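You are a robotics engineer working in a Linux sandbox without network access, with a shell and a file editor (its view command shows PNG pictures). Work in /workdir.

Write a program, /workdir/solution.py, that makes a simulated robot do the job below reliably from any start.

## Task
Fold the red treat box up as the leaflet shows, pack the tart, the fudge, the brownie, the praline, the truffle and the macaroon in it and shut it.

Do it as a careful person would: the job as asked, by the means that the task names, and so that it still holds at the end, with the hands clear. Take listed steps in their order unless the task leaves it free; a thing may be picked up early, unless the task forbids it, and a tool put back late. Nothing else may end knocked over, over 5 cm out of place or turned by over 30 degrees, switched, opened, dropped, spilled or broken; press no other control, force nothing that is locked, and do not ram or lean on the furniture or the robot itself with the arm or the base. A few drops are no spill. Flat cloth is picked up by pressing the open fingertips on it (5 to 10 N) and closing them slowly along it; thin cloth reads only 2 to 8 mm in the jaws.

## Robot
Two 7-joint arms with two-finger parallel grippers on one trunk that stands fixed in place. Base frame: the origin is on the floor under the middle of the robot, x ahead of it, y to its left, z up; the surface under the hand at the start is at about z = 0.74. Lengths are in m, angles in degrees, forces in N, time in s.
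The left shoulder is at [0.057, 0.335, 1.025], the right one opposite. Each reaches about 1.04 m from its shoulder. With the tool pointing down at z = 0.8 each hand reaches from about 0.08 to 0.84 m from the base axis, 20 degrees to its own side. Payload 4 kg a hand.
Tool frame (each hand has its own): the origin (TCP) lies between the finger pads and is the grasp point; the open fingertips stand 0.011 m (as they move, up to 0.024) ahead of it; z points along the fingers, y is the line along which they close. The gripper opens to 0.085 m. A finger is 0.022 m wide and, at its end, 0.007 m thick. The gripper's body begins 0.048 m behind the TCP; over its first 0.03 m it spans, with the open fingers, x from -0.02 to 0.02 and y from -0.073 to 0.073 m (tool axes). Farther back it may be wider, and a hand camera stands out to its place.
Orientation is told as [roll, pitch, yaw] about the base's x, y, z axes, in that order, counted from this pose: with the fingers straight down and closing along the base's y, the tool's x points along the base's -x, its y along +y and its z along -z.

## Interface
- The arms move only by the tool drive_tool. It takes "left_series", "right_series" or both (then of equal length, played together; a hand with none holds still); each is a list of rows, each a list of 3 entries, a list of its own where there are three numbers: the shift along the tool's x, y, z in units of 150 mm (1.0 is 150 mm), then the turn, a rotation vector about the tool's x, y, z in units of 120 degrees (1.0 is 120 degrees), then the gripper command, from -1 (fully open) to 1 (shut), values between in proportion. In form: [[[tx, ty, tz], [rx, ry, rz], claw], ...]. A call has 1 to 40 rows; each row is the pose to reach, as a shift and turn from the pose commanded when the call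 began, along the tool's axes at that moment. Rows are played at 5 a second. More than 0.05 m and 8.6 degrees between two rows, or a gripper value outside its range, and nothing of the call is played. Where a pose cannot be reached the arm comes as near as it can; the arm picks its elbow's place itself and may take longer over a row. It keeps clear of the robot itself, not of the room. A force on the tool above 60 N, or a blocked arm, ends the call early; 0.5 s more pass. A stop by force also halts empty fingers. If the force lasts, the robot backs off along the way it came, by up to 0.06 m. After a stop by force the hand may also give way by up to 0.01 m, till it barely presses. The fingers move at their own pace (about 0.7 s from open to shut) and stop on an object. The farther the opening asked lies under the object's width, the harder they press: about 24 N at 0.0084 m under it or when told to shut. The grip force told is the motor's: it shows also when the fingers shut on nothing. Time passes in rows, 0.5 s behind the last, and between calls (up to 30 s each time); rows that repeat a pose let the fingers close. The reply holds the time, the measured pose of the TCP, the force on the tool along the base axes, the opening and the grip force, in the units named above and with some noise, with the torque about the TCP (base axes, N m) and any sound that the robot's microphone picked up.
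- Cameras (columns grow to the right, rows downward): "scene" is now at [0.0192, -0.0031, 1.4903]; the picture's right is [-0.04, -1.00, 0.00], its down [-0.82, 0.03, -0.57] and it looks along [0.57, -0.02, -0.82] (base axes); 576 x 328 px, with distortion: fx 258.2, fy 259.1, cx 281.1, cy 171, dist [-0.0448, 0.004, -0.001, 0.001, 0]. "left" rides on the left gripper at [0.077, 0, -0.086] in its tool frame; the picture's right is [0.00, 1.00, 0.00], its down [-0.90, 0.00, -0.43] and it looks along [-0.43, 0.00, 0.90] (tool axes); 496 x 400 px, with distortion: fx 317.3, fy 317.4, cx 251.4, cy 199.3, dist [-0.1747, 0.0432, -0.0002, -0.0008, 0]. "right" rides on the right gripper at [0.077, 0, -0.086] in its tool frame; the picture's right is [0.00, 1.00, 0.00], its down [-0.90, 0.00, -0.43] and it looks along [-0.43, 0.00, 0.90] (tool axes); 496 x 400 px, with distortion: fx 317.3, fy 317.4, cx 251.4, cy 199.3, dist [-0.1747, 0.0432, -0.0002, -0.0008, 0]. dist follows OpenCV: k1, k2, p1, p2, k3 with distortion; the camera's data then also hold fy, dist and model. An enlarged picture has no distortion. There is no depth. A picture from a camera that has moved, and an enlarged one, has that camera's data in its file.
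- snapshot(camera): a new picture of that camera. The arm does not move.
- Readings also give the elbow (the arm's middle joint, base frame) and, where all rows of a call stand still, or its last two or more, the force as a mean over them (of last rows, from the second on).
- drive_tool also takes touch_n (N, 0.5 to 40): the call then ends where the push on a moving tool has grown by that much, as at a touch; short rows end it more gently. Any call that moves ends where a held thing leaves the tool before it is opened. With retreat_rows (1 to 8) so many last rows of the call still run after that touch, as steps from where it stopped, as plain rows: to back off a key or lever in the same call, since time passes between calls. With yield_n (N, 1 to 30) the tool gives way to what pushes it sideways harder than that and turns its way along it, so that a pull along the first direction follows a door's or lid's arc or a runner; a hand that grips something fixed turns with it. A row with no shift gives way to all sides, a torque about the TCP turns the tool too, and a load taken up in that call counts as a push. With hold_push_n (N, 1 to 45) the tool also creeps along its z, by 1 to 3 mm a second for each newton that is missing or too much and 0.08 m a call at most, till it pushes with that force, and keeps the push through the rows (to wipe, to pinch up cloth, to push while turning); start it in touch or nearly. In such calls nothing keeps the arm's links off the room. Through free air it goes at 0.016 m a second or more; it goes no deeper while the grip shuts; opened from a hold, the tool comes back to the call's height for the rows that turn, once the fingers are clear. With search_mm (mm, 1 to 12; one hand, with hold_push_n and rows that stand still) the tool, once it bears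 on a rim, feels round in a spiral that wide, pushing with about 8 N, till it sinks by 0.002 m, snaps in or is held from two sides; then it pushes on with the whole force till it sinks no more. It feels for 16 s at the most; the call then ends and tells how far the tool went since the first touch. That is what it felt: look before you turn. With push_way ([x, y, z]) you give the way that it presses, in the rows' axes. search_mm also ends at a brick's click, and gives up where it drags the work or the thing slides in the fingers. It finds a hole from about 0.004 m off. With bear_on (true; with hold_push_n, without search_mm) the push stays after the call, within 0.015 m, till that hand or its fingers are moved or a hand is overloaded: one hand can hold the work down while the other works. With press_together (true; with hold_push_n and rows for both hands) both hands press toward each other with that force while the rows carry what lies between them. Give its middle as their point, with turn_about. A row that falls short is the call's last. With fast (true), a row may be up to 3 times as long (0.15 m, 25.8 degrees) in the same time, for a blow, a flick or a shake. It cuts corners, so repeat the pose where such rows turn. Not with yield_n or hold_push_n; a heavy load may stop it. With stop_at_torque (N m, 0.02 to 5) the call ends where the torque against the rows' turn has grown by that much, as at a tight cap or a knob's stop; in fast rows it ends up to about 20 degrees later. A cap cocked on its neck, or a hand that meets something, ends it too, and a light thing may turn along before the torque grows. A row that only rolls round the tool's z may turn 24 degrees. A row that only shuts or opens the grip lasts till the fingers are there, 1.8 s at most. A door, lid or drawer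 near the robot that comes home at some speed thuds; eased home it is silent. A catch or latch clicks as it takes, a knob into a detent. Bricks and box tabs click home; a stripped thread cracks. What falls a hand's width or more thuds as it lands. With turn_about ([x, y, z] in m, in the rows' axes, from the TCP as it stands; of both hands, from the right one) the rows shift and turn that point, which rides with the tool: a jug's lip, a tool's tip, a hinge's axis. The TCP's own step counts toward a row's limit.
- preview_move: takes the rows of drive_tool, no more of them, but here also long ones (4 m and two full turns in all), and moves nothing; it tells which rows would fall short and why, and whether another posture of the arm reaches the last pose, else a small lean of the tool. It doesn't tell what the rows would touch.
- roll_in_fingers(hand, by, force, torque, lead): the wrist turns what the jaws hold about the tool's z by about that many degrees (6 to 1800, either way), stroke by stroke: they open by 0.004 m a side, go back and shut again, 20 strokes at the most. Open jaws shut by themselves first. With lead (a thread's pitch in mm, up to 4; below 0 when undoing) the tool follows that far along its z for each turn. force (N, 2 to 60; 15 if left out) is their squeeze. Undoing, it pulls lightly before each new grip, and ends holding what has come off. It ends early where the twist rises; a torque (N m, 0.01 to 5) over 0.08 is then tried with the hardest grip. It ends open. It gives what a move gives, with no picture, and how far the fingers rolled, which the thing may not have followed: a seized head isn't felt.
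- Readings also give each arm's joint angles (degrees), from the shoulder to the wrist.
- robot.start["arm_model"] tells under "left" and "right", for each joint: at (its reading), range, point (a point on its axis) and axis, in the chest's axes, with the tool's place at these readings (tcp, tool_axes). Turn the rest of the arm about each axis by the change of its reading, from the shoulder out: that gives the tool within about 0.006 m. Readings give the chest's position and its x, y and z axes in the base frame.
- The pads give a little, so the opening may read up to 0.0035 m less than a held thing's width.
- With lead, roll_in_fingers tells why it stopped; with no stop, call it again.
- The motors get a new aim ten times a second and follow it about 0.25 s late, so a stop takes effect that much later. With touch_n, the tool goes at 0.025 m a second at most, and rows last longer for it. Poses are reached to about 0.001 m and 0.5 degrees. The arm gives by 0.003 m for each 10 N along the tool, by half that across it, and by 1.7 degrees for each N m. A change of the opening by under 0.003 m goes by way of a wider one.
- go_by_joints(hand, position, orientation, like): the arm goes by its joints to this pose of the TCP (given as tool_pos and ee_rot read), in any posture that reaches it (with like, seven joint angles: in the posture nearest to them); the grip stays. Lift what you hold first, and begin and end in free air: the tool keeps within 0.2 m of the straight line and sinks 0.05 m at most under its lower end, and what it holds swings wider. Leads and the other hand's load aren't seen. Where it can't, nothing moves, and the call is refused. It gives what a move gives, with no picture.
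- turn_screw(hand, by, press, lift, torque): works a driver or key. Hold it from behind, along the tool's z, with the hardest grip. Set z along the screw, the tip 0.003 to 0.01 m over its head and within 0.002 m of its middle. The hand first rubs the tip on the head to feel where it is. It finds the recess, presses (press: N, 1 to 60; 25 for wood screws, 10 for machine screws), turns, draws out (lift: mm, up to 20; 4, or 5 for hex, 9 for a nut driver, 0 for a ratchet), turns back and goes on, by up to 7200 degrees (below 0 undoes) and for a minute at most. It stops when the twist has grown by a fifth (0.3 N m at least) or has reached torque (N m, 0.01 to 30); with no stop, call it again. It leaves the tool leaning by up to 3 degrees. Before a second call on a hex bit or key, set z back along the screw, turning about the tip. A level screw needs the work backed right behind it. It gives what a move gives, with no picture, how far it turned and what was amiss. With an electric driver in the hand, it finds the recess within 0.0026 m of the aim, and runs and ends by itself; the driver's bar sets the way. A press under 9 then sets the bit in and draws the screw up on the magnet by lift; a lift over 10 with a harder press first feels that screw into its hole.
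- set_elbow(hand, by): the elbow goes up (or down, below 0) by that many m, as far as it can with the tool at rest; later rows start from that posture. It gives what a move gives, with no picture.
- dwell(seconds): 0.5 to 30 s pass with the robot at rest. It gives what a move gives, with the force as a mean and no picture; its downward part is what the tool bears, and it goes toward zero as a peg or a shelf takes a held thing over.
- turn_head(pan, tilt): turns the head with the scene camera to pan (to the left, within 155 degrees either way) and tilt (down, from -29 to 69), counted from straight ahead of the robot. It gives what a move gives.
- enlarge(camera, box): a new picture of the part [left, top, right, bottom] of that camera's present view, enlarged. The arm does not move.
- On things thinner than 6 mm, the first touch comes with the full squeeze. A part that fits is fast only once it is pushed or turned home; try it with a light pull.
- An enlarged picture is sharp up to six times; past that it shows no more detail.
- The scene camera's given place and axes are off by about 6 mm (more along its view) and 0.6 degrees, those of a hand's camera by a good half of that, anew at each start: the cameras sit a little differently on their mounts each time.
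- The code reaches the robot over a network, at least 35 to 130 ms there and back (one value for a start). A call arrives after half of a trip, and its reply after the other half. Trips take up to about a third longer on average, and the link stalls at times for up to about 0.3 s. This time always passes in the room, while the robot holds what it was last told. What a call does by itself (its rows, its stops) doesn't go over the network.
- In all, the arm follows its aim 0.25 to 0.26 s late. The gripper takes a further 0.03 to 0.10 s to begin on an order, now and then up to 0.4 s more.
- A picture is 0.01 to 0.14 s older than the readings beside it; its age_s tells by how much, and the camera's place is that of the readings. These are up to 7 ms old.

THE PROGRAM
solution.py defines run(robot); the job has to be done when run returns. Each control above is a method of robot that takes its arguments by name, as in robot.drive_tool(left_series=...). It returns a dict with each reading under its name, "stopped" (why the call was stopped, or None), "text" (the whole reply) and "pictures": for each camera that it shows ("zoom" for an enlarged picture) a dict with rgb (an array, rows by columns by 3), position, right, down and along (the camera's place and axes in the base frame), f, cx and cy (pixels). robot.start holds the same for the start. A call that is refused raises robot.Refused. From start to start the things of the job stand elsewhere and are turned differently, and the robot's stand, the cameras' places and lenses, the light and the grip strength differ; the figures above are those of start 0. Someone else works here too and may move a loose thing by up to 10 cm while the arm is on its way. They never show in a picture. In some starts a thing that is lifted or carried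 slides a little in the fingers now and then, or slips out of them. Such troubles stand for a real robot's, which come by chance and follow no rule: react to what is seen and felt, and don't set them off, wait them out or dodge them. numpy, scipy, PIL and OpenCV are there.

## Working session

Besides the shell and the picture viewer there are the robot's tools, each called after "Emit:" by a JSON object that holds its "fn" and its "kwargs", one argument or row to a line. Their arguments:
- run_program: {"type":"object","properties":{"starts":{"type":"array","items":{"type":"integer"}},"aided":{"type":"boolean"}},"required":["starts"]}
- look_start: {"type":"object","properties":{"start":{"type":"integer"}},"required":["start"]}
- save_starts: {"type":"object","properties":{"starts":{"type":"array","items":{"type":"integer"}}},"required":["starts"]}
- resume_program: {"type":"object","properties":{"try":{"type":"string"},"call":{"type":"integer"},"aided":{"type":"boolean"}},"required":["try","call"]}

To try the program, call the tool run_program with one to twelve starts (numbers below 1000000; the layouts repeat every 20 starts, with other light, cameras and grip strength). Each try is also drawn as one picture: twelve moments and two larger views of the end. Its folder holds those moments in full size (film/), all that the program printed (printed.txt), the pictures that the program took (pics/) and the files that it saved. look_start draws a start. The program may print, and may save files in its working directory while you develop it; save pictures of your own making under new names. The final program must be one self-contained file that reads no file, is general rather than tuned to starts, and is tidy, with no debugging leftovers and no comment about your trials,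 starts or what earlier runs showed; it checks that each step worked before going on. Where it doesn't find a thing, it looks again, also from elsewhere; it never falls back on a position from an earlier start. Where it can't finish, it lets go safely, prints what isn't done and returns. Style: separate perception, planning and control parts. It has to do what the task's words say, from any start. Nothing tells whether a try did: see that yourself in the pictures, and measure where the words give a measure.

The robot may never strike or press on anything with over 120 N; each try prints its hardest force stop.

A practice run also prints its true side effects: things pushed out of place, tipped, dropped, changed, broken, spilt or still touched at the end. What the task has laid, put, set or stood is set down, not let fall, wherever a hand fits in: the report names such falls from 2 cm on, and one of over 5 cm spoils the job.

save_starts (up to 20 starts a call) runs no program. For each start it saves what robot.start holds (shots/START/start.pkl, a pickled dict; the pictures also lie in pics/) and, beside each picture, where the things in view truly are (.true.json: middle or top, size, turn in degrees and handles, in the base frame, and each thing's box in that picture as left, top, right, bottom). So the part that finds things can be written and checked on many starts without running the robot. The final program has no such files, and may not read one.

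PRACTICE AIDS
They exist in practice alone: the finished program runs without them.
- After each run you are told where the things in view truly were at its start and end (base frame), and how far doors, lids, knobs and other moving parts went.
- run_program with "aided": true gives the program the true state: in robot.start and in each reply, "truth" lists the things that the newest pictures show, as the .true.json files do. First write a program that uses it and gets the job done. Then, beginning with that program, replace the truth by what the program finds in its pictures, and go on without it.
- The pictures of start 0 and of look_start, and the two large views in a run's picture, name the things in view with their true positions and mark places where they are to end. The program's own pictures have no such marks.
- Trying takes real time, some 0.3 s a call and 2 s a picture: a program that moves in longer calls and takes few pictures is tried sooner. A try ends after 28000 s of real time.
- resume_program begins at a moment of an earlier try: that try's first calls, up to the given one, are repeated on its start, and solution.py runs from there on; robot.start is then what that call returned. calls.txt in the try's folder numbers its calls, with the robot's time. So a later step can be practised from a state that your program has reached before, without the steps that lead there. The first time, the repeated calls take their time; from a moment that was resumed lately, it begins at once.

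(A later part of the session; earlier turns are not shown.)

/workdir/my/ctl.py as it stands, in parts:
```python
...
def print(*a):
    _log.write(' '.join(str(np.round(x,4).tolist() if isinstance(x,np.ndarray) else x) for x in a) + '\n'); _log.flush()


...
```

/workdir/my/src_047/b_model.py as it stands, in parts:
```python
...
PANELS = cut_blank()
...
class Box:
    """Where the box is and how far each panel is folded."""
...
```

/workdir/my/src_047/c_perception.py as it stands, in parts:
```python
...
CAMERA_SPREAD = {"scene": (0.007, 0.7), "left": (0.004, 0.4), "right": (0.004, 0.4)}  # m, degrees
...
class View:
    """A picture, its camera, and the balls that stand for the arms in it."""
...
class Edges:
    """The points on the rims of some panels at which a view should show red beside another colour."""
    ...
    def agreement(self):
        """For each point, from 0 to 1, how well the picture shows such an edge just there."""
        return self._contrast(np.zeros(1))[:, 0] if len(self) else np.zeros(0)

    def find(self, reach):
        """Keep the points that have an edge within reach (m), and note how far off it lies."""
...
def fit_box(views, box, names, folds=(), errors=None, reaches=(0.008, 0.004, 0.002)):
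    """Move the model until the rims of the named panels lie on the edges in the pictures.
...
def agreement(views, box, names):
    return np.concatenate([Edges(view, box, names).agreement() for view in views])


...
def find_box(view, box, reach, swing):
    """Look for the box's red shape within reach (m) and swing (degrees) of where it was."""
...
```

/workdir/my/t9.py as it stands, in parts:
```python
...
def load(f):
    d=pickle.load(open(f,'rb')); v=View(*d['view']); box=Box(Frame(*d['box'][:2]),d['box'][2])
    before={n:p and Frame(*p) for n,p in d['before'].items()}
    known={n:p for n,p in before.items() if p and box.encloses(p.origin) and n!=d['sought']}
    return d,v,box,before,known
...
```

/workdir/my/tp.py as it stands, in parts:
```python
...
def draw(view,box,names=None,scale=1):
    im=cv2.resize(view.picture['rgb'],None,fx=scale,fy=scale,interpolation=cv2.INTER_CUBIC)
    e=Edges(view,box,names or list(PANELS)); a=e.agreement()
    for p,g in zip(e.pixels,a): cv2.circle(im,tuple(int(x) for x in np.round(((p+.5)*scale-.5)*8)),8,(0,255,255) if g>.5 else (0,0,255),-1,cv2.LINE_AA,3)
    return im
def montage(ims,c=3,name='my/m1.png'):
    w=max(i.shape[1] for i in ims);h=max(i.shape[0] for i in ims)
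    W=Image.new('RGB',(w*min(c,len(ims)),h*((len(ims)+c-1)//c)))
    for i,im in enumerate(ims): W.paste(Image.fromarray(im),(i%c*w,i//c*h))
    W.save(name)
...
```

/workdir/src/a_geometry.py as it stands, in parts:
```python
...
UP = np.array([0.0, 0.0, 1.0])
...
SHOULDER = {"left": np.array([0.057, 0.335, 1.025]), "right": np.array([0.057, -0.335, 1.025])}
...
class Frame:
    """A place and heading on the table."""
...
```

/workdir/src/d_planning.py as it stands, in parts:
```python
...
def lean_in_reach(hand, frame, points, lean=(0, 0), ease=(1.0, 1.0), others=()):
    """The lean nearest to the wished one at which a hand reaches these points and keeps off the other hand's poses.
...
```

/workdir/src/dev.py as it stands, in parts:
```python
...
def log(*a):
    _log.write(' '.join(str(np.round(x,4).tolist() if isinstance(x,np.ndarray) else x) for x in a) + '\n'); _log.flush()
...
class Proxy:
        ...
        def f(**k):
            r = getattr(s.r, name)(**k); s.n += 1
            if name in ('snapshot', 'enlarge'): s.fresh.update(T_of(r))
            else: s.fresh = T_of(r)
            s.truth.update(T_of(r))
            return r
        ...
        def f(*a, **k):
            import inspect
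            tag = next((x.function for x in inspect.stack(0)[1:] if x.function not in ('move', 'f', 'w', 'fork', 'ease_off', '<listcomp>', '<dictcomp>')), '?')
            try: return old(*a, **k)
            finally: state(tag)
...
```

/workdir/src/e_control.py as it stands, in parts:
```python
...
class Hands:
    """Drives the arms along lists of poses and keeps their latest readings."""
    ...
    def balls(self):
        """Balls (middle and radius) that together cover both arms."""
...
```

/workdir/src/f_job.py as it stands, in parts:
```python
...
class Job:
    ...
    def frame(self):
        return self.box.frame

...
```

View /workdir/my/m1.png

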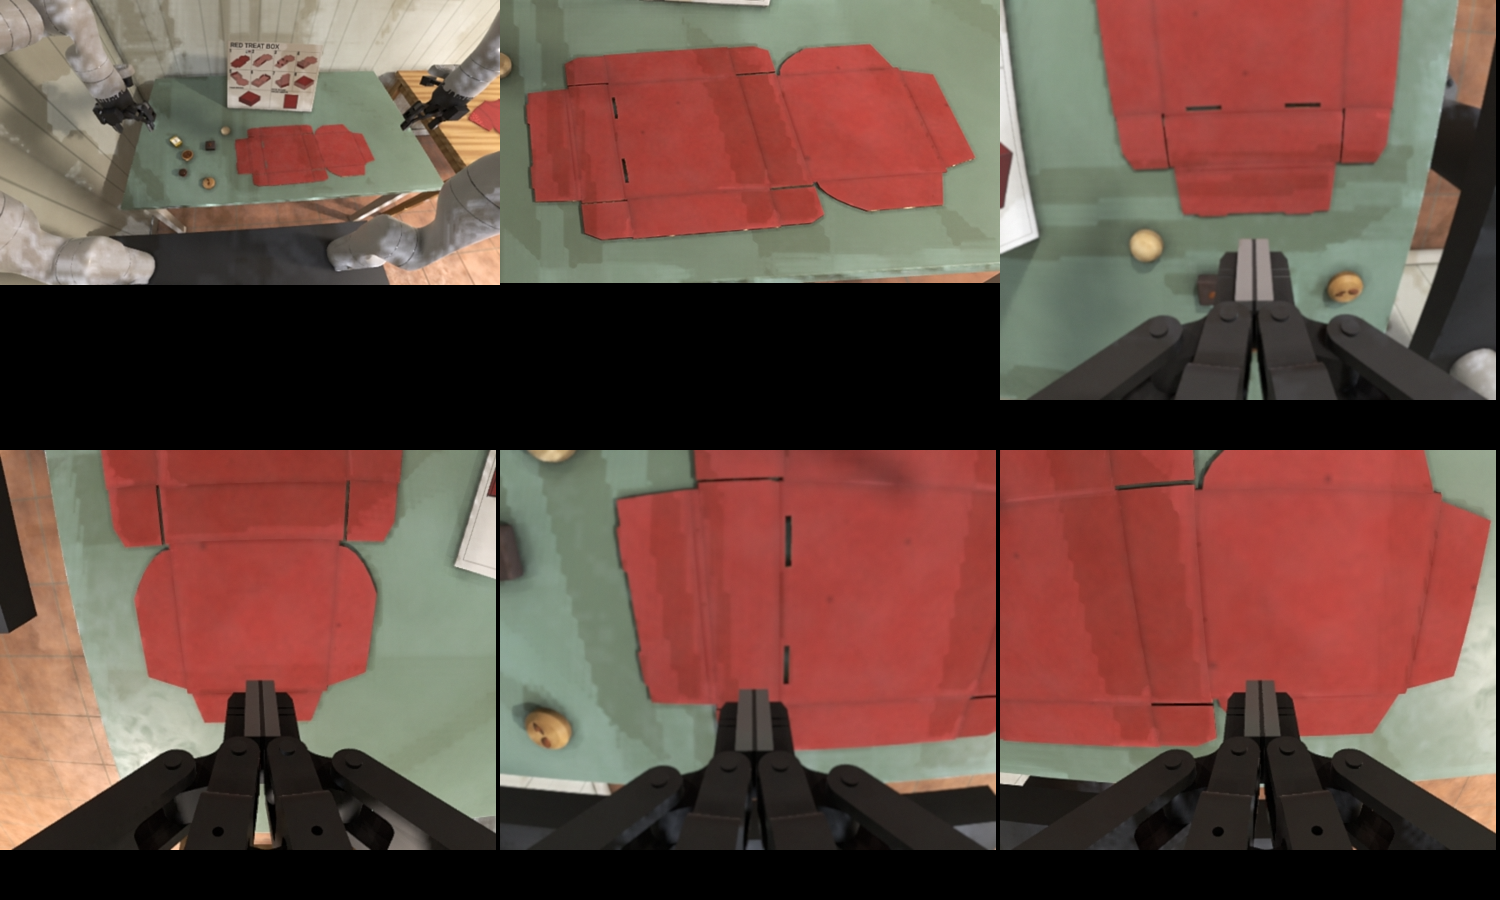

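```bash
cd /workdir; cat runs/050_start11/pics/014_left.json | head -c 900; echo; cat my/t12.py | head -40; head -16 runs/050_start11/calls.txt | cut -c1-160; cat src/a_geometry.py | sed -n 1,125p
```

```text
{"position": [0.5425, -0.0923, 0.9787], "right": [-0.0002, -1.0, -0.0015], "down": [-0.9024, -0.0004, 0.4309], "along": [-0.4309, 0.0014, -0.9024], "f": 317.3, "cx": 251.4, "cy": 199.3, "fy": 317.4, "dist": [-0.1747, 0.0432, -0.0002, -0.0008, 0], "model": "radial", "age_s": 0.032}
__name__='x'
exec(open('my/tp.py').read())
def loadsv(f):
    d=pickle.load(open(f,'rb')); views=[View(*v) for v in d['views']]
    mk=lambda b: b and Box(Frame(*b[:2]),b[2])
    return d,views,mk(d['box']),mk(d['new'])
if len(sys.argv)>2 and sys.argv[0].endswith('t12.py'):
    ims=[]
    for k in sys.argv[2:]:
        d,views,box,new=loadsv(f'runs/{sys.argv[1]}/sv{int(k):02d}.pkl')
        ims+=[draw(v,new or box) for v in views]
    montage(ims,2)
1 6.0 s go_by_joints
2 15.2 s go_by_joints
3 16.4 s turn_head
4 16.6 s snapshot
5 17.2 s enlarge
6 17.6 s enlarge
7 21.2 s drive_tool
8 21.3 s snapshot
9 21.5 s snapshot
10 24.4 s drive_tool
11 24.5 s snapshot
12 24.7 s snapshot
13 25.9 s drive_tool
14 27.6 s drive_tool
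15 31.1 s drive_tool
16 34.4 s drive_tool
"""Fold a roll-end treat box, pack six treats in it and shut it.

Parts: geometry and the model of the box; perception; planning; control; the job's steps.
Box axes: origin under the middle of the floor, y towards the front wall, z up.
"""
from contextlib import suppress

import cv2
import numpy as np
from scipy.optimize import least_squares
from scipy.spatial.transform import Rotation

# ======================================================================================
# Geometry
# ======================================================================================

UP = np.array([0.0, 0.0, 1.0])
TOOL_DOWN = np.diag([-1.0, 1.0, -1.0])
SHOULDER = {"left": np.array([0.057, 0.335, 1.025]), "right": np.array([0.057, -0.335, 1.025])}
ROUGH_TABLE_HEIGHT = 0.74
MAX_OPENING = 0.085
HALF_FINGER = 0.011
WRIST_TO_TCP = 0.3095
WRIST_RANGE = (0.255, 0.705)  # from the shoulder
GIVE = 0.0006  # m that an arm gives for each N
SPRAWL = 0.4  # share of that by which a hand that presses down strays away from its shoulder


class Failure(Exception):
    """A step did not work."""


class Blocked(Failure):
    """An arm could not follow its aim."""


def vec(*v):
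    return np.array(v, float)


def norm(v):
    return float(np.linalg.norm(v))


def unit(v):
    return np.asarray(v, float) / norm(v)


def cosd(a):
    return np.cos(np.radians(a))


def sind(a):
    return np.sin(np.radians(a))


def wrap(degrees, period=360):
    return (degrees + period / 2) % period - period / 2


def turn(axis, degrees):
    return cv2.Rodrigues(unit(axis) * np.radians(degrees))[0]


def tip_reach(opening):
    """How far the fingertips stand ahead of the TCP."""
    return float(np.interp(opening, [0, 0.02, 0.04, 0.06, 0.075, 0.085],
                           [0.024, 0.0236, 0.0222, 0.0188, 0.0148, 0.011]))


class Pose:
    """A hand's pose, told by the point midway between its fingertips."""

    def __init__(self, tip, axes, opening=0.0):
        self.tip, self.axes, self.opening = np.asarray(tip, float), axes, opening

    @property
    def tcp(self):
        return self.tip - self.axes[:, 2] * tip_reach(self.opening)

    @property
    def wrist(self):
        return self.tcp - self.axes[:, 2] * WRIST_TO_TCP

    def behind(self, distance, x=0.0, y=0.0):
        """A point of the hand, so far up from its fingertips."""
        return self.tip + self.axes @ vec(x, y, -distance)

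    def moved(self, shift):
        return Pose(self.tip + shift, self.axes, self.opening)

    def at_height(self, z):
        return self.moved(UP * (z - self.tip[2]))

    def opened(self, opening):
        return Pose(self.tip, self.axes, opening)


class Frame:
    """A place and heading on the table."""

    def __init__(self, origin, yaw):
        self.origin, self.yaw, self.axes = np.asarray(origin, float), float(yaw), turn(UP, yaw)

    def point(self, p):
        return self.origin + self.way(p)

    def way(self, d):
        return np.asarray(d, float) @ self.axes.T

    def local(self, p):
        return (np.asarray(p, float) - self.origin) @ self.axes

    def tool(self, yaw, lean=(0, 0)):
        """Tool axes: fingers down, turned by yaw, the wrist leaning so many degrees towards x and y."""
        tilt = cv2.Rodrigues(np.radians([-lean[1], lean[0], 0.0]))[0]
        return self.axes @ tilt @ turn(UP, yaw) @ TOOL_DOWN

    def pose(self, p, yaw=180, lean=(0, 0), opening=0.0):
        return Pose(self.point(p), self.tool(yaw, lean), opening)

    def towards(self, other, share):
        return Frame(self.origin + (other.origin - self.origin) * share,
                     self.yaw + wrap(other.yaw - self.yaw) * share)
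```

```bash
cd /workdir; cat my/tp.py; cat > my/t16.py <<'E'
__name__='x'
exec(open('my/tp.py').read())
import json,glob
from PIL import Image
def pic(d,n):
    p=json.load(open(f'{d}/pics/{n}.json')); p['rgb']=np.array(Image.open(f'{d}/pics/{n}.png').convert('RGB')); return p
def arms(frame, spec):
    class H: pass
    h=Hands.__new__(Hands); h.aim={}; h.reply={}
    for hand,pose in spec.items():
        h.aim[hand]=pose; h.reply[hand+'_gripper_width']=0; h.reply[hand+'_elbow']=(pose.wrist+SHOULDER[hand])/2+UP*.25
    return h.balls()
for d in sorted(glob.glob(f'runs/{sys.argv[1]}_start*')):
    names=sorted(f.split('/')[-1][:-5] for f in glob.glob(d+'/pics/*.json') if 'true' not in f)[3:10]
    E={c:np.zeros(6) for c in CAMERA_SPREAD}
    box=Box(Frame([.5,-.15,.74],0))
    box=find_box(View('scene',pic(d,names[0]),[],E['scene']),box,.35,180)
    v=View('scene',pic(d,names[1]),[],E['scene'])
    box=fit_box([v],box,list(PANELS),errors=E,reaches=(0.02, 0.012, 0.008, 0.004, 0.002, 0.002))
    views=[View('scene',pic(d,names[2]),[],E['scene'])]; k=3
    for height,turned in ((0.22, 90), (0.13, 0)):
        poses={hand:box.frame.pose([0,y,height],180-side*turned-box.frame.yaw,lean_in_reach(hand,box.frame,[0,y,height])) for hand, side, y in (("left", 1, 0.12), ("right", -1, -0.19))}
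        for hand in poses: views.append(View(hand,pic(d,names[k]),arms(box.frame,poses),E[hand])); k+=1
    z=eval(open(d+'/states.txt').readlines()[1])['frame'][0][2] if len(open(d+'/states.txt').readlines())>1 else .742
    box=Box(Frame([*box.frame.origin[:2],z],box.frame.yaw))
    box=fit_box(views,box,list(PANELS),errors=E,reaches=(0.02, 0.012, 0.008, 0.004, 0.002, 0.002))
    print(d[5:],' '.join('%.2f/%d'%(a.mean(),len(a)) for a in (agreement([v],box,list(PANELS)) for v in views)), np.round(box.frame.origin,4))
    if d.endswith(sys.argv[2]): montage([draw(v,box) for v in views],3)
E
python3 my/t16.py 050 start11
```

```text
import pickle,sys,time
exec(open('src/a_geometry.py').read()+open('src/b_model.py').read()+open('src/c_perception.py').read())
from PIL import Image
def T_of(t): return {x['name'].replace('red treat box ','').replace('red treat ',''):x for x in t}
def draw(view,box,names=None,scale=1):
    im=cv2.resize(view.picture['rgb'],None,fx=scale,fy=scale,interpolation=cv2.INTER_CUBIC)
    e=Edges(view,box,names or list(PANELS)); a=e.agreement()
    for p,g in zip(e.pixels,a): cv2.circle(im,tuple(int(x) for x in np.round(((p+.5)*scale-.5)*8)),8,(0,255,255) if g>.5 else (0,0,255),-1,cv2.LINE_AA,3)
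    return im
def montage(ims,c=3,name='my/m1.png'):
    w=max(i.shape[1] for i in ims);h=max(i.shape[0] for i in ims)
    W=Image.new('RGB',(w*min(c,len(ims)),h*((len(ims)+c-1)//c)))
    for i,im in enumerate(ims): W.paste(Image.fromarray(im),(i%c*w,i//c*h))
    W.save(name)
if __name__=='__main__':
    allv=[]
    for s in (0,7):
        data=pickle.load(open(f'runs/038_start{s}/views.pkl','rb'))
        b=T_of(data[0][2])['box']; true=Frame([*b['centre'][:2],.74],b['yaw']%360-180)
        views=[View(c,p,[],np.zeros(6)) for c,p,t,tp in data[1:]]
        errors={}; t=time.time()
        box=fit_box(views,Box(true),list(PANELS),errors=errors,reaches=(.02,.012,.008,.004,.002,.002))
        print(s,round(time.time()-t,1),np.round(true.local(box.frame.origin)*1000,1),round(box.frame.yaw-true.yaw,2))
        for c,e in errors.items(): print('  ',c,np.round(e[:3]*1000,1),np.round(e[3:],2))
        for v in views:
            e=Edges(v,box,list(PANELS)); n=len(e); a=e.agreement().mean(); e.find(.003); m=e.misses(box); print('    ',v.camera,n,len(e),round(a,2),np.round([np.median(m),np.median(np.abs(m))],2))
        allv.append((views,box))
    pickle.dump([([(v.camera,v.picture,v.eye,v.axes) for v in vs],(b.frame.origin,b.frame.yaw)) for vs,b in allv],open('my/cal.pkl','wb'))
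    montage([draw(v,allv[0][1]) for v in allv[0][0][:6]])Traceback (most recent call last):
  File "/workdir/my/t16.py", line 22, in <module>
    poses={hand:box.frame.pose([0,y,height],180-side*turned-box.frame.yaw,lean_in_reach(hand,box.frame,[0,y,height])) for hand, side, y in (("left", 1, 0.12), ("right", -1, -0.19))}
                                                                          ^^^^^^^^^^^^^
NameError: name 'lean_in_reach' is not defined
```

```bash
cd /workdir; sed -i "2a exec(open('src/d_planning.py').read()+open('src/e_control.py').read())" my/t16.py; python3 my/t16.py 050 start11
```

```text
050_start1 0.97/234 0.72/95 0.98/120 0.78/153 0.88/108 [ 0.5924 -0.3146  0.7403]
050_start10 0.97/233 0.71/121 0.95/142 0.78/72 0.76/124 [ 0.4496 -0.1324  0.7402]
050_start11 0.99/255 0.67/122 0.85/137 0.48/73 0.78/109 [ 0.4686 -0.2092  0.742 ]
050_start14 0.98/239 0.72/120 0.92/139 0.73/73 0.93/100 [ 0.4034 -0.2216  0.7404]
050_start15 0.99/233 0.75/120 0.87/137 0.80/73 0.91/109 [ 0.4673 -0.3169  0.7402]
050_start16 0.91/233 0.70/120 0.83/138 0.78/99 0.79/104 [ 0.5615 -0.2188  0.7403]
050_start18 0.98/255 0.75/120 0.82/138 0.72/70 0.88/101 [ 0.6051 -0.1536  0.7404]
050_start3 0.99/233 0.71/115 0.94/142 0.77/92 0.89/122 [ 0.5486 -0.2413  0.7401]
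050_start4 0.99/233 0.75/120 0.93/144 0.80/74 0.86/114 [ 0.5377 -0.2231  0.7404]
050_start5 1.00/256 0.75/120 0.93/139 0.79/76 0.85/106 [ 0.5021 -0.2407  0.7403]
050_start6 1.00/236 0.75/120 0.93/137 0.78/72 0.96/103 [ 0.4762 -0.211   0.7403]
050_start8 0.97/233 0.76/122 0.76/137 0.76/76 0.82/106 [ 0.5253 -0.183   0.7403]
```

View /workdir/my/m1.png

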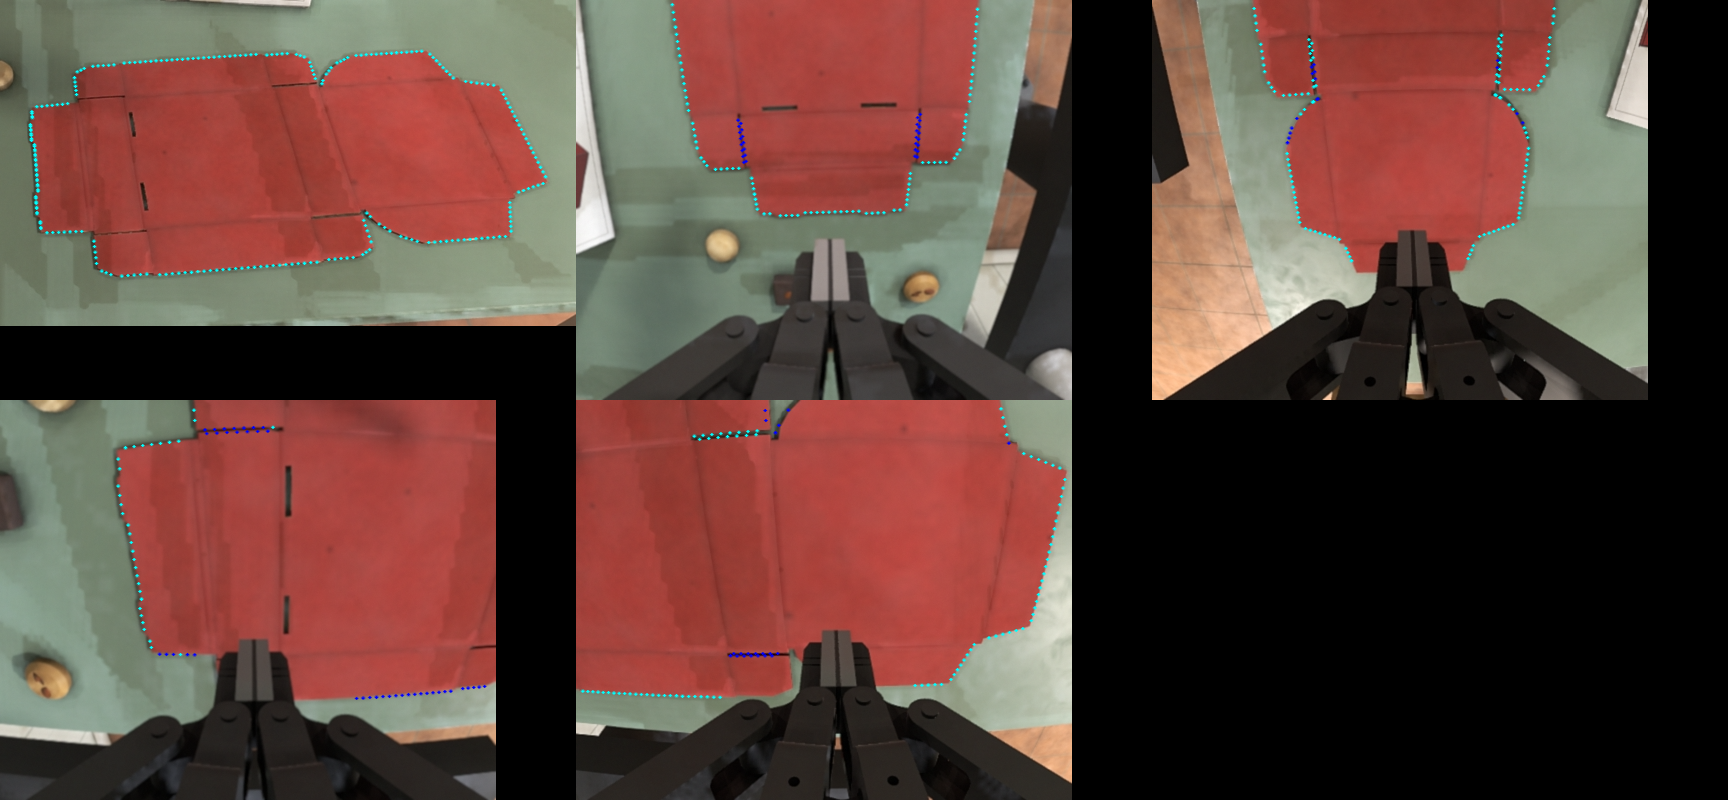

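```bash
cd /workdir; sed -i 's/else .742/else .7403/' my/t16.py; sed -i "s/glob.glob(f'runs\/{sys.argv\[1\]}_start\*')/glob.glob(f'runs\/{sys.argv[1]}_start'+(sys.argv[3] if len(sys.argv)>3 else '*'))/" my/t16.py; python3 my/t16.py 050 start11 11; python3 my/t16.py 047 none; grep -E "touch|FAIL" runs/050_start11/log.txt | cut -c1-120
```

```text
050_start11 0.99/255 0.67/122 0.85/137 0.50/74 0.78/110 [ 0.4686 -0.2092  0.7403]
047_start0 0.95/251 0.73/110 0.93/142 0.68/89 0.81/124 [ 0.5382 -0.167   0.7404]
047_start1 0.97/234 0.67/90 0.98/121 0.80/152 0.88/107 [ 0.5921 -0.3142  0.7403]
047_start12 0.99/244 0.72/119 0.86/138 0.71/70 0.66/98 [ 0.5065 -0.091   0.7401]
047_start13 1.00/261 0.86/105 0.88/136 0.79/74 0.85/109 [ 0.4161 -0.1115  0.7402]
047_start15 0.99/233 0.75/120 0.87/138 0.79/73 0.90/110 [ 0.4675 -0.317   0.7404]
047_start16 0.91/233 0.73/122 0.85/138 0.78/101 0.73/104 [ 0.5617 -0.2188  0.7403]
047_start18 0.98/255 0.75/120 0.81/136 0.72/70 0.88/102 [ 0.605  -0.1535  0.7401]
047_start19 0.94/247 0.75/122 0.90/133 0.76/75 0.85/106 [ 0.4501 -0.1953  0.7401]
047_start2 0.98/233 0.72/108 0.87/139 0.59/75 0.80/105 [ 0.4366 -0.1698  0.7404]
047_start4 0.99/233 0.75/121 0.93/144 0.79/74 0.86/113 [ 0.5377 -0.2232  0.7402]
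047_start7 1.00/233 0.76/122 0.93/139 0.81/80 0.86/117 [ 0.3922 -0.0734  0.7405]
047_start9 0.99/233 0.76/121 0.86/134 0.77/70 0.84/102 [ 0.5063 -0.0676  0.7404]
  touch #14 t28 L(-1,120,130)F(-1,-0,-1) R(-1,-191,3)F(-0,1,1) |  box(-0,3,-0) stopped in row 1 (right hand): the force 
  touch #30 t53 L(-1,120,129)F(-0,-0,0) R(1,-189,3)F(1,0,0) |  box(-2,5,-0) stopped in row 1 (right hand): the force on 
  touch #46 t76 L(-1,120,129)F(-0,-0,-1) R(-0,-191,3)F(-0,1,1) |  box(-4,2,-0) stopped in row 1 (right hand): the force 
FAIL try Failure('the flat box is not to be seen') find_blank:1198 J 14,6,8,103,-1,72,-6 -17,10,24,99,-4,72,42
  touch #68 t107 L(2,117,130)F(0,0,1) R(-1,-190,2)F(-1,0,1) |  box(-2,4,-0) stopped in row 1 (right hand): the force on 
  touch #84 t129 L(1,120,129)F(-0,-1,1) R(1,-190,3)F(1,1,0) |  box(-3,6,-0) stopped in row 1 (right hand): the force on 
  touch #100 t151 L(2,120,132)F(0,-1,-0) R(1,-190,2)F(-0,0,1) |  box(-4,3,-0) stopped in row 1 (right hand): the force o
FAIL try Failure('the flat box is not to be seen') find_blank:1198 J 16,6,10,102,-1,72,-6 -18,10,23,99,-4,72,42
  touch #122 t182 L(-1,121,128)F(-1,-0,-0) R(2,-189,3)F(-1,-0,1) |  box(-2,4,-0) stopped in row 1 (right hand): the forc
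  touch #138 t206 L(0,121,129)F(-1,-0,-0) R(0,-190,3)F(0,0,1) |  box(-1,6,-0) stopped in row 1 (right hand): the force o
  touch #154 t231 L(-1,119,131)F(1,-1,-0) R(1,-192,2)F(-1,-0,1) |  box(-3,3,-0) stopped in row 1 (right hand): the force
FAIL try Failure('the flat box is not to be seen') find_blank:1198 J 16,6,10,102,-1,71,-5 -17,10,23,98,-4,72,42
FAIL end Failure('the flat box is not to be seen') find_blank:1198 <- attempt:1177 <- attempt:1181 J 15,6,10,103,-1,72,-
```

```bash
cd /workdir; python3 - <<'E'
s=open('my/t16.py').read()
s=s.replace("np.round(box.frame.origin,4))","['%.2f'%(len(Edges(v,box,list(PANELS)).find(.002))/len(Edges(v,box,list(PANELS)))) for v in views], ['%.2f'%(len(Edges(v,b2,list(PANELS)).find(.002))/len(Edges(v,b2,list(PANELS)))) for b2 in [Box(Frame(box.frame.origin+(0,.01,0),box.frame.yaw))] for v in views])")
open('my/t16.py','w').write(s)
E
python3 my/t16.py 050 none '1*'; python3 my/t16.py 047 none 2; grep -n -E "brownie|pick|put|set_down|touch|carry" runs/050_start14/log.txt | sed -n '/pitch 0 yaw -9/,/yaw 0 gap 42/p' | cut -c1-260; cat runs/050_start14/printed.txt
```

```text
050_start1 0.97/234 0.72/95 0.98/120 0.78/153 0.88/108 ['1.00', '0.73', '1.00', '0.83', '0.94'] ['0.06', '0.02', '0.05', '0.05', '0.04']
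050_start10 0.97/233 0.71/121 0.95/142 0.78/72 0.76/124 ['1.00', '0.73', '0.99', '0.81', '0.81'] ['0.49', '0.40', '0.56', '0.32', '0.25']
050_start11 0.99/255 0.67/122 0.85/137 0.50/74 0.78/110 ['1.00', '0.75', '0.99', '0.81', '0.85'] ['0.46', '0.44', '0.55', '0.46', '0.42']
050_start14 0.98/239 0.72/120 0.92/139 0.73/73 0.93/100 ['1.00', '0.75', '1.00', '0.81', '0.96'] ['0.49', '0.43', '0.50', '0.38', '0.45']
050_start15 0.99/233 0.75/120 0.87/137 0.80/73 0.91/109 ['1.00', '0.75', '0.98', '0.79', '0.96'] ['0.53', '0.42', '0.55', '0.44', '0.50']
050_start16 0.91/233 0.70/120 0.83/138 0.78/99 0.79/104 ['0.99', '0.75', '0.91', '0.84', '0.86'] ['0.38', '0.16', '0.15', '0.05', '0.09']
050_start18 0.98/255 0.75/120 0.82/138 0.72/70 0.88/101 ['1.00', '0.75', '0.94', '0.79', '0.92'] ['0.46', '0.43', '0.48', '0.43', '0.42']
047_start2 0.98/233 0.72/108 0.87/139 0.59/75 0.80/105 ['1.00', '0.81', '1.00', '0.71', '0.86'] ['0.30', '0.11', '0.08', '0.01', '0.08']
223:NOTE pick pitch 0 yaw -9 gap 45 at (441,134) slot (0,27,0)
224:  pick #246 t387 L(13,269,73)F(-1,1,-0)w56.2g0 R(-3,-389,61)F(1,0,-1) | fwg=90 flap=78 fw=90 iw=99 nfe=90 nwg=90 wt=80 box(-1,2,-0)
225:  touch #247 t390 L(14,270,4)F(-0,1,0)w56.2g0 R(-3,-389,61)F(0,-0,0) | fwg=90 flap=78 fw=90 iw=99 nfe=90 nwg=90 wt=80 box(-1,2,-0)
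226:  pick #248 t392 L(13,270,3)F(-0,1,-0)w35.1g1 R(-3,-389,61)F(-1,0,-0) | fwg=90 flap=78 fw=90 iw=99 nfe=90 nwg=90 wt=80 box(-1,2,-0) stopped in row 4 (left hand): the held thing left the tool; the commanded pose is now the measured one
227:  pick #249 t393 L(13,270,3)F(-1,-0,1)w55.4g0 R(-3,-389,61)F(0,2,0) | fwg=90 flap=78 fw=90 iw=99 nfe=90 nwg=90 wt=80 box(-1,2,-0)
228:  pick #250 t394 L(13,271,90)F(0,1,-0)w55.4g0 R(-3,-389,60)F(0,0,-0) | fwg=90 flap=78 fw=90 iw=99 nfe=90 nwg=90 wt=80 box(-1,2,-0)
231:TR40 #253 left brownie=True err brow(-0,-1,6) pral(3,-2) true(13,270,9) cpu 0.0
232:NOTE pick pitch 0 yaw -3 gap 50 at (440,133) slot (0,27,0)
233:  pick #254 t397 L(12,270,73)F(0,0,0)w56.3g0 R(-3,-389,61)F(0,-0,0) | fwg=90 flap=78 fw=90 iw=99 nfe=90 nwg=90 wt=80 box(-1,2,-0)
234:  touch #255 t401 L(12,269,2)F(-0,1,-0)w56.3g0 R(-3,-389,61)F(-1,1,-0) | fwg=90 flap=78 fw=90 iw=99 nfe=90 nwg=90 wt=80 box(-1,2,-0)
235:  pick #256 t402 L(13,269,4)F(1,0,0)w34.5g2 R(-3,-389,61)F(0,-1,-1) | fwg=90 flap=78 fw=90 iw=99 nfe=90 nwg=90 wt=80 box(-1,2,-0) stopped in row 4 (left hand): the held thing left the tool; the commanded pose is now the measured one
236:  carry_in #257 t405 L(0,27,75)F(-0,-0,-1)w34.5g1 R(-3,-389,61)F(-1,0,0) | fbe=83 fs=89 flap=78 fw=90 iw=99 nfe=90 ns=90 wt=80 box(-1,2,-0)
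238:  touch #259 t410 L(1,27,6)F(-0,0,0)w34.5g1 R(-3,-389,61)F(-0,0,-0) | fbe=83 fs=89 flap=78 fw=90 iw=99 nfe=90 ns=90 wt=80 box(-1,2,-0) stopped in row 2 (left hand): the force on the tool changed by as much as was asked; the commanded pose now lies on the r
239:  put #260 t411 L(1,27,7)F(0,-0,-0)w48.4g0 R(-3,-389,61)F(-1,-0,-0) | fbe=83 fs=89 flap=78 fw=90 iw=99 nfe=90 ns=90 wt=80 box(-1,2,-0)
241:TR42 #262 left brownie=True err brow(-2,-1,-9) true(2,26,12) cpu 0.0
245:NOTE pick pitch 0 yaw 0 gap 42 at (315,196) slot (53,24,0)
```

```bash
cd /workdir; python3 - <<'E'
import glob,re
for d in sorted(glob.glob('runs/04[5-7]_start*')+glob.glob('runs/050_start*')):
    L=open(d+'/log.txt').read().split('\n'); out=[]; name='?'
    for i,l in enumerate(L):
        m=re.match(r'TR\d+ #\d+ \w+ (\w+)=True err (.*?) true',l)
        if m: name=m.group(1); err=re.search(name[:4]+r'\((.*?)\)',m.group(2))
        if l.startswith('NOTE pick'):
            w=re.search(r'L\(.*?\)F\(.*?\)(w[\d.]+g\d+)',L[i+3]); w2=re.search(r'L\(.*?\)F\(.*?\)(w[\d.]+g\d+)',L[i+4])
            e=err.group(1).split(',') if err else []
            out.append(f"{name[:4]} {w and w.group(1)[1:]}" +(f"y{e[2]}" if len(e)>2 else '')+ ('!' if 'left the tool' in L[i+3] else ''))
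    if out: print(d[5:].replace('_start','/'),' | '.join(out))
E
grep -A12 -i brownie shots/14/*scene*.true.json | head -40
```

```text
045/17 tart 43.5g3 | fudg 34.2g10y1 | brow 37.8g2y1 | brow 37.7g2y0 | brow 37.9g2y0 | brow 38.0g2y0 | brow 38.1g2y0 | brow 38.3g2y0 | brow 37.8g2y0 | brow 37.9g2y0
046/17 tart 42.7g3 | fudg 33.9g12y1 | brow 37.2g3y-2 | pral 47.0g10 | truf 32.5g11 | maca 40.6g12
047/0 tart 41.1g3 | fudg 34.2g9y-1 | brow 36.0g3y-1 | pral 47.7g9 | truf 32.8g9 | maca 41.0g9
047/12 tart 41.8g3 | fudg 33.8g10y-1 | brow 35.9g4y-1 | pral 47.6g10 | truf 32.8g8 | maca 40.8g9
047/19 tart 41.8g4 | fudg 34.0g10y1 | brow 36.1g4y2 | pral 47.6g11 | truf 32.4g9 | maca 40.1g9
047/7 tart 40.7g3 | fudg 34.0g16y-1 | brow 35.9g4y7 | pral 47.5g14 | truf 32.2g14 | maca 40.5g14
050/1 tart 41.0g3 | fudg 34.0g25y0 | brow 35.0g4y2 | pral 47.7g25 | truf 32.9g28 | maca 40.6g26
050/10 tart 41.5g3 | fudg 34.0g16y-2 | brow 35.5g4y1 | pral 46.7g13 | truf 32.7g15 | maca 40.4g15
050/14 tart 41.0g3 | fudg 34.1g21y1 | brow 35.1g1y2! | brow 34.5g2y6! | pral 47.3g20 | truf 32.7g20 | maca 40.8g20
050/15 tart 40.7g3 | fudg 33.9g18y0 | brow 35.5g4y0 | pral 47.8g18 | truf 32.9g17 | maca 39.9g13
050/16 tart 41.2g4! | fudg 34.0g14y1 | brow 35.5g4y-1 | pral 47.7g15 | truf 32.3g11 | maca 40.8g14
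050/18 tart 41.2g3 | fudg 34.0g8y0 | brow 35.9g4y1 | pral 46.8g8 | truf 32.4g8 | maca 40.3g8
050/3 tart 40.9g2 | fudg 34.1g12y1 | brow 36.1g4y-1 | pral 47.0g10 | truf 32.4g11 | maca 40.3g10
050/4 tart 40.8g3 | fudg 34.2g16y2 | brow 35.6g4y0 | pral 47.0g14 | truf 32.3g12 | maca 40.5g14
050/5 tart 40.9g3 | fudg 33.9g19y0 | brow 34.9g4y2 | pral 47.6g19 | truf 32.2g18 | maca 40.7g19
050/6 tart 41.0g2 | fudg 34.3g12y0 | brow 35.6g3y2 | pral 47.6g12 | truf 32.4g10 | maca 40.5g10
050/8 tart 40.8g4 | fudg 34.0g17y-2 | brow 35.9g4y-4 | pral 47.5g16 | truf 32.6g16 | maca 40.2g16grep: shots/14/*scene*.true.json: No such file or directory
```

```bash
cd /workdir; python3 - <<'E'
import glob,json,collections
S=collections.defaultdict(set)
for f in glob.glob('shots/*/**/*.true.json',recursive=True):
    t=json.load(open(f)); t=t if isinstance(t,list) else t.get('things',t)
    for x in t:
        if isinstance(x,dict) and 'box' not in x['name']: S[x['name']].add(tuple(x.get('size',())))
for k,v in S.items(): print(k,sorted(v)[:3],sorted(v)[-2:],len(v))
E
grep -B1 -A8 "NOTE pick" runs/050_start16/log.txt | head -12 | cut -c1-250; grep -h "^  pick\|^  carry_in" runs/045_start17/log.txt | head -8 | cut -c1-80; for d in 047_start19 047_start0 047_start7; do sed -n '/STEP shut_lid/,$p' runs/$d/log.txt | cut -c1-150 | sed -n '4,7p;10,11p;15p'; done
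```

```text
tart [(0.048, 0.047, 0.018)] [(0.048, 0.047, 0.018)] 1
fudge [(0.048, 0.034, 0.018)] [(0.048, 0.034, 0.018)] 1
brownie [(0.042, 0.042, 0.018)] [(0.042, 0.042, 0.018)] 1
praline [(0.048, 0.047, 0.017)] [(0.048, 0.047, 0.017)] 1
truffle [(0.033, 0.032, 0.026)] [(0.033, 0.032, 0.026)] 1
macaroon [(0.041, 0.04, 0.025)] [(0.041, 0.04, 0.025)] 1
TR34 #283 left tart=True err tart(-0,-0) true(-156,296,9) cpu 0.0
NOTE pick pitch 0 yaw 0 gap 54 at (368,104) slot (-53,24,0)
  pick #284 t436 L(-156,297,73)F(1,0,0)w60.8g0 R(-1,-387,59)F(1,-0,0) | fwg=94 flap=78 fw=90 iw=99 nfe=90 nwg=90 wt=80 box(-1,0,-1)
  touch #285 t440 L(-158,298,3)F(0,-0,0)w60.8g0 R(-1,-387,59)F(-0,0,0) | fwg=94 flap=78 fw=90 iw=99 nfe=90 nwg=90 wt=80 box(-1,0,-1)
  pick #286 t442 L(-155,296,3)F(1,-1,1)w41.2g4 R(-1,-387,59)F(-0,1,0) | fwg=94 flap=78 fw=90 iw=99 nfe=90 nwg=90 wt=80 box(-1,0,-1) stopped in row 4 (left hand): the held thing left the tool; the commanded pose is now the measured one
  carry_in #287 t445 L(-53,24,76)F(0,1,-1)w40.8g2 R(-1,-387,59)F(-0,-0,0) | fs=89 flap=78 fw=90 iw=99 nbe=83 nfe=90 ns=89 wt=80 box(-1,0,-1)
SV35 #288 moved(-0,0,-0.0) err(-1,0,-0.5) bw=31? fbe=83? ffe=90? fs=89 fwg=94? flap=80/78 fw=90 iw=98 nbe=85 nfe=91 ns=89 nwg=91? wt=82/80 ag 0.86/288 pics 1 cpu 0.4
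  touch #289 t449 L(-53,24,6)F(-0,-1,0)w40.8g2 R(-0,-387,59)F(-0,-1,-0) | fs=89 flap=78 fw=90 iw=99 nbe=83 nfe=90 ns=89 wt=80 box(-1,0,-1) stopped in row 2 (left hand): the force on the tool changed by as much as was asked; the commanded pose now lie
  put #290 t450 L(-53,24,6)F(-0,-0,1)w53.3g0 R(-0,-387,59)F(0,0,0) | fs=89 flap=78 fw=90 iw=99 nbe=83 nfe=90 ns=89 wt=80 box(-1,0,-1)
  look_from #291 t452 L(-0,-1,134)F(0,-1,-0)w85.2g0 R(-0,-388,59)F(0,0,1) | fs=89 flap=78 fw=90 iw=99 nbe=83 nfe=90 ns=89 wt=80 box(-1,0,-1)
--
TR38 #295 left fudge=True err fudg(1,-1,1) true(-144,133,9) cpu 0.0
  pick #239 t365 L(-94,154,73)F(0,1,0)w61.1g0 R(1,-389,60)F(-1,-0,0) | fwg=84 fl
  pick #241 t369 L(-94,156,3)F(-0,0,-1)w43.5g3 R(1,-389,60)F(-0,0,0) | fwg=84 fl
  pick #250 t383 L(64,245,74)F(-0,-0,0)w47.9g0 R(1,-389,60)F(-0,0,-0) | fs=89 fw
  pick #252 t388 L(63,244,3)F(-0,1,0)w34.2g10 R(1,-389,60)F(-0,0,0) | fs=89 fwg=
  pick #261 t402 L(-95,293,72)F(-0,-0,1)w56.6g0 R(1,-389,60)F(0,1,0) | bw=31 fwg
  pick #263 t407 L(-96,293,3)F(0,-0,-1)w37.8g2 R(1,-389,60)F(0,1,1) | bw=31 fwg=
  pick #264 t408 L(-95,293,4)F(-0,-0,0)w56.3g0 R(1,-389,60)F(-0,-0,0) | bw=31 fw
  pick #265 t409 L(-95,294,90)F(-1,-0,-0)w56.3g0 R(1,-389,60)F(1,1,-0) | bw=31 f
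  shut_lid #304 t512 L(-0,106,40)F(-1,0,1) R(-2,-66,138)F(0,-1,1) | ffe=90 fwg=84 fw=90 iw=99 lid=23 nfe=90 nwg=84 wt=80 box(-1,1,0)
  shut_lid #305 t515 L(-0,106,40)F(-1,0,0) R(0,-51,78)F(0,0,4) | bw=90 ffe=90 flap=77 fw=90 iw=99 lid=67 nfe=90 wt=80 box(-1,1,0)
  shut_lid #306 t517 L(0,85,66)F(-0,1,-1) R(0,-52,79)F(0,-0,6) | bw=90 ffe=90 flap=105 fw=90 iw=99 lid=65 nfe=90 wt=80 box(-1,1,0)
  shut_lid #307 t519 L(-0,85,65)F(-0,2,-2) R(0,-50,73)F(-1,-4,14) | bw=90 ffe=90 flap=118 fw=90 iw=99 lid=75 nfe=90 wt=80 box(-1,1,0)
  press #310 t524 L(-0,160,81)F(-0,-0,0) R(1,-49,70)F(0,-1,0) | bw=90 fbe=90 flap=95 fw=90 iw=99 lid=82 nbe=90 wt=80 box(-1,2,0)
  shut_lid #311 t525 L(-0,160,81)F(-1,1,0) R(-0,54,75)F(0,-0,0) | ffe=90 fwg=88 flap=94 fw=90 iw=99 lid=85 nfe=90 wt=80 box(-1,2,0)
  shut_lid #315 t537 L(-32,439,270)F(-0,1,-0) R(-68,-400,271)F(0,-1,0) | bw=90 fbe=90 flap=90 fw=90 iw=99 nbe=90 nfe=90 wt=80 box(-1,2,0)
  shut_lid #309 t507 L(-0,106,40)F(0,1,0) R(-1,-68,137)F(1,-1,0) | ffe=90 fwg=84 flap=78 fw=90 iw=99 lid=22 nwg=84 wt=80 box(-2,1,-0)
  shut_lid #310 t510 L(-0,107,40)F(-0,4,1) R(7,-61,99)F(-3,-19,40) | bw=91 fbe=102 ffe=90 fwg=80 fw=90 iw=99 lid=39 wt=80 box(-2,2,1)
FAIL Failure('the right hand did not get where it was sent') shut_lid:1503 <- dev_run:1612 J -9,57,-48,95,23,30,-37 -18,42,-23,101,-32,43,-65
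  shut_lid #299 t480 L(1,105,41)F(-1,1,0) R(-1,-68,136)F(0,-1,2) | ffe=90 fwg=83 fw=90 iw=98 lid=24 nfe=90 nwg=84 wt=81 box(-2,0,0)
  shut_lid #300 t482 L(0,106,41)F(1,2,-1) R(3,-57,108)F(0,-2,4) | bw=91 ffe=90 fwg=79 fw=90 iw=98 lid=39 nfe=90 wt=81 box(-1,1,0) stops so far: 1, the
FAIL Failure('stopped in row 9 (right hand): the force on the tool passed its limit at 62 N (the readings are from after the stop); the commanded pose
```

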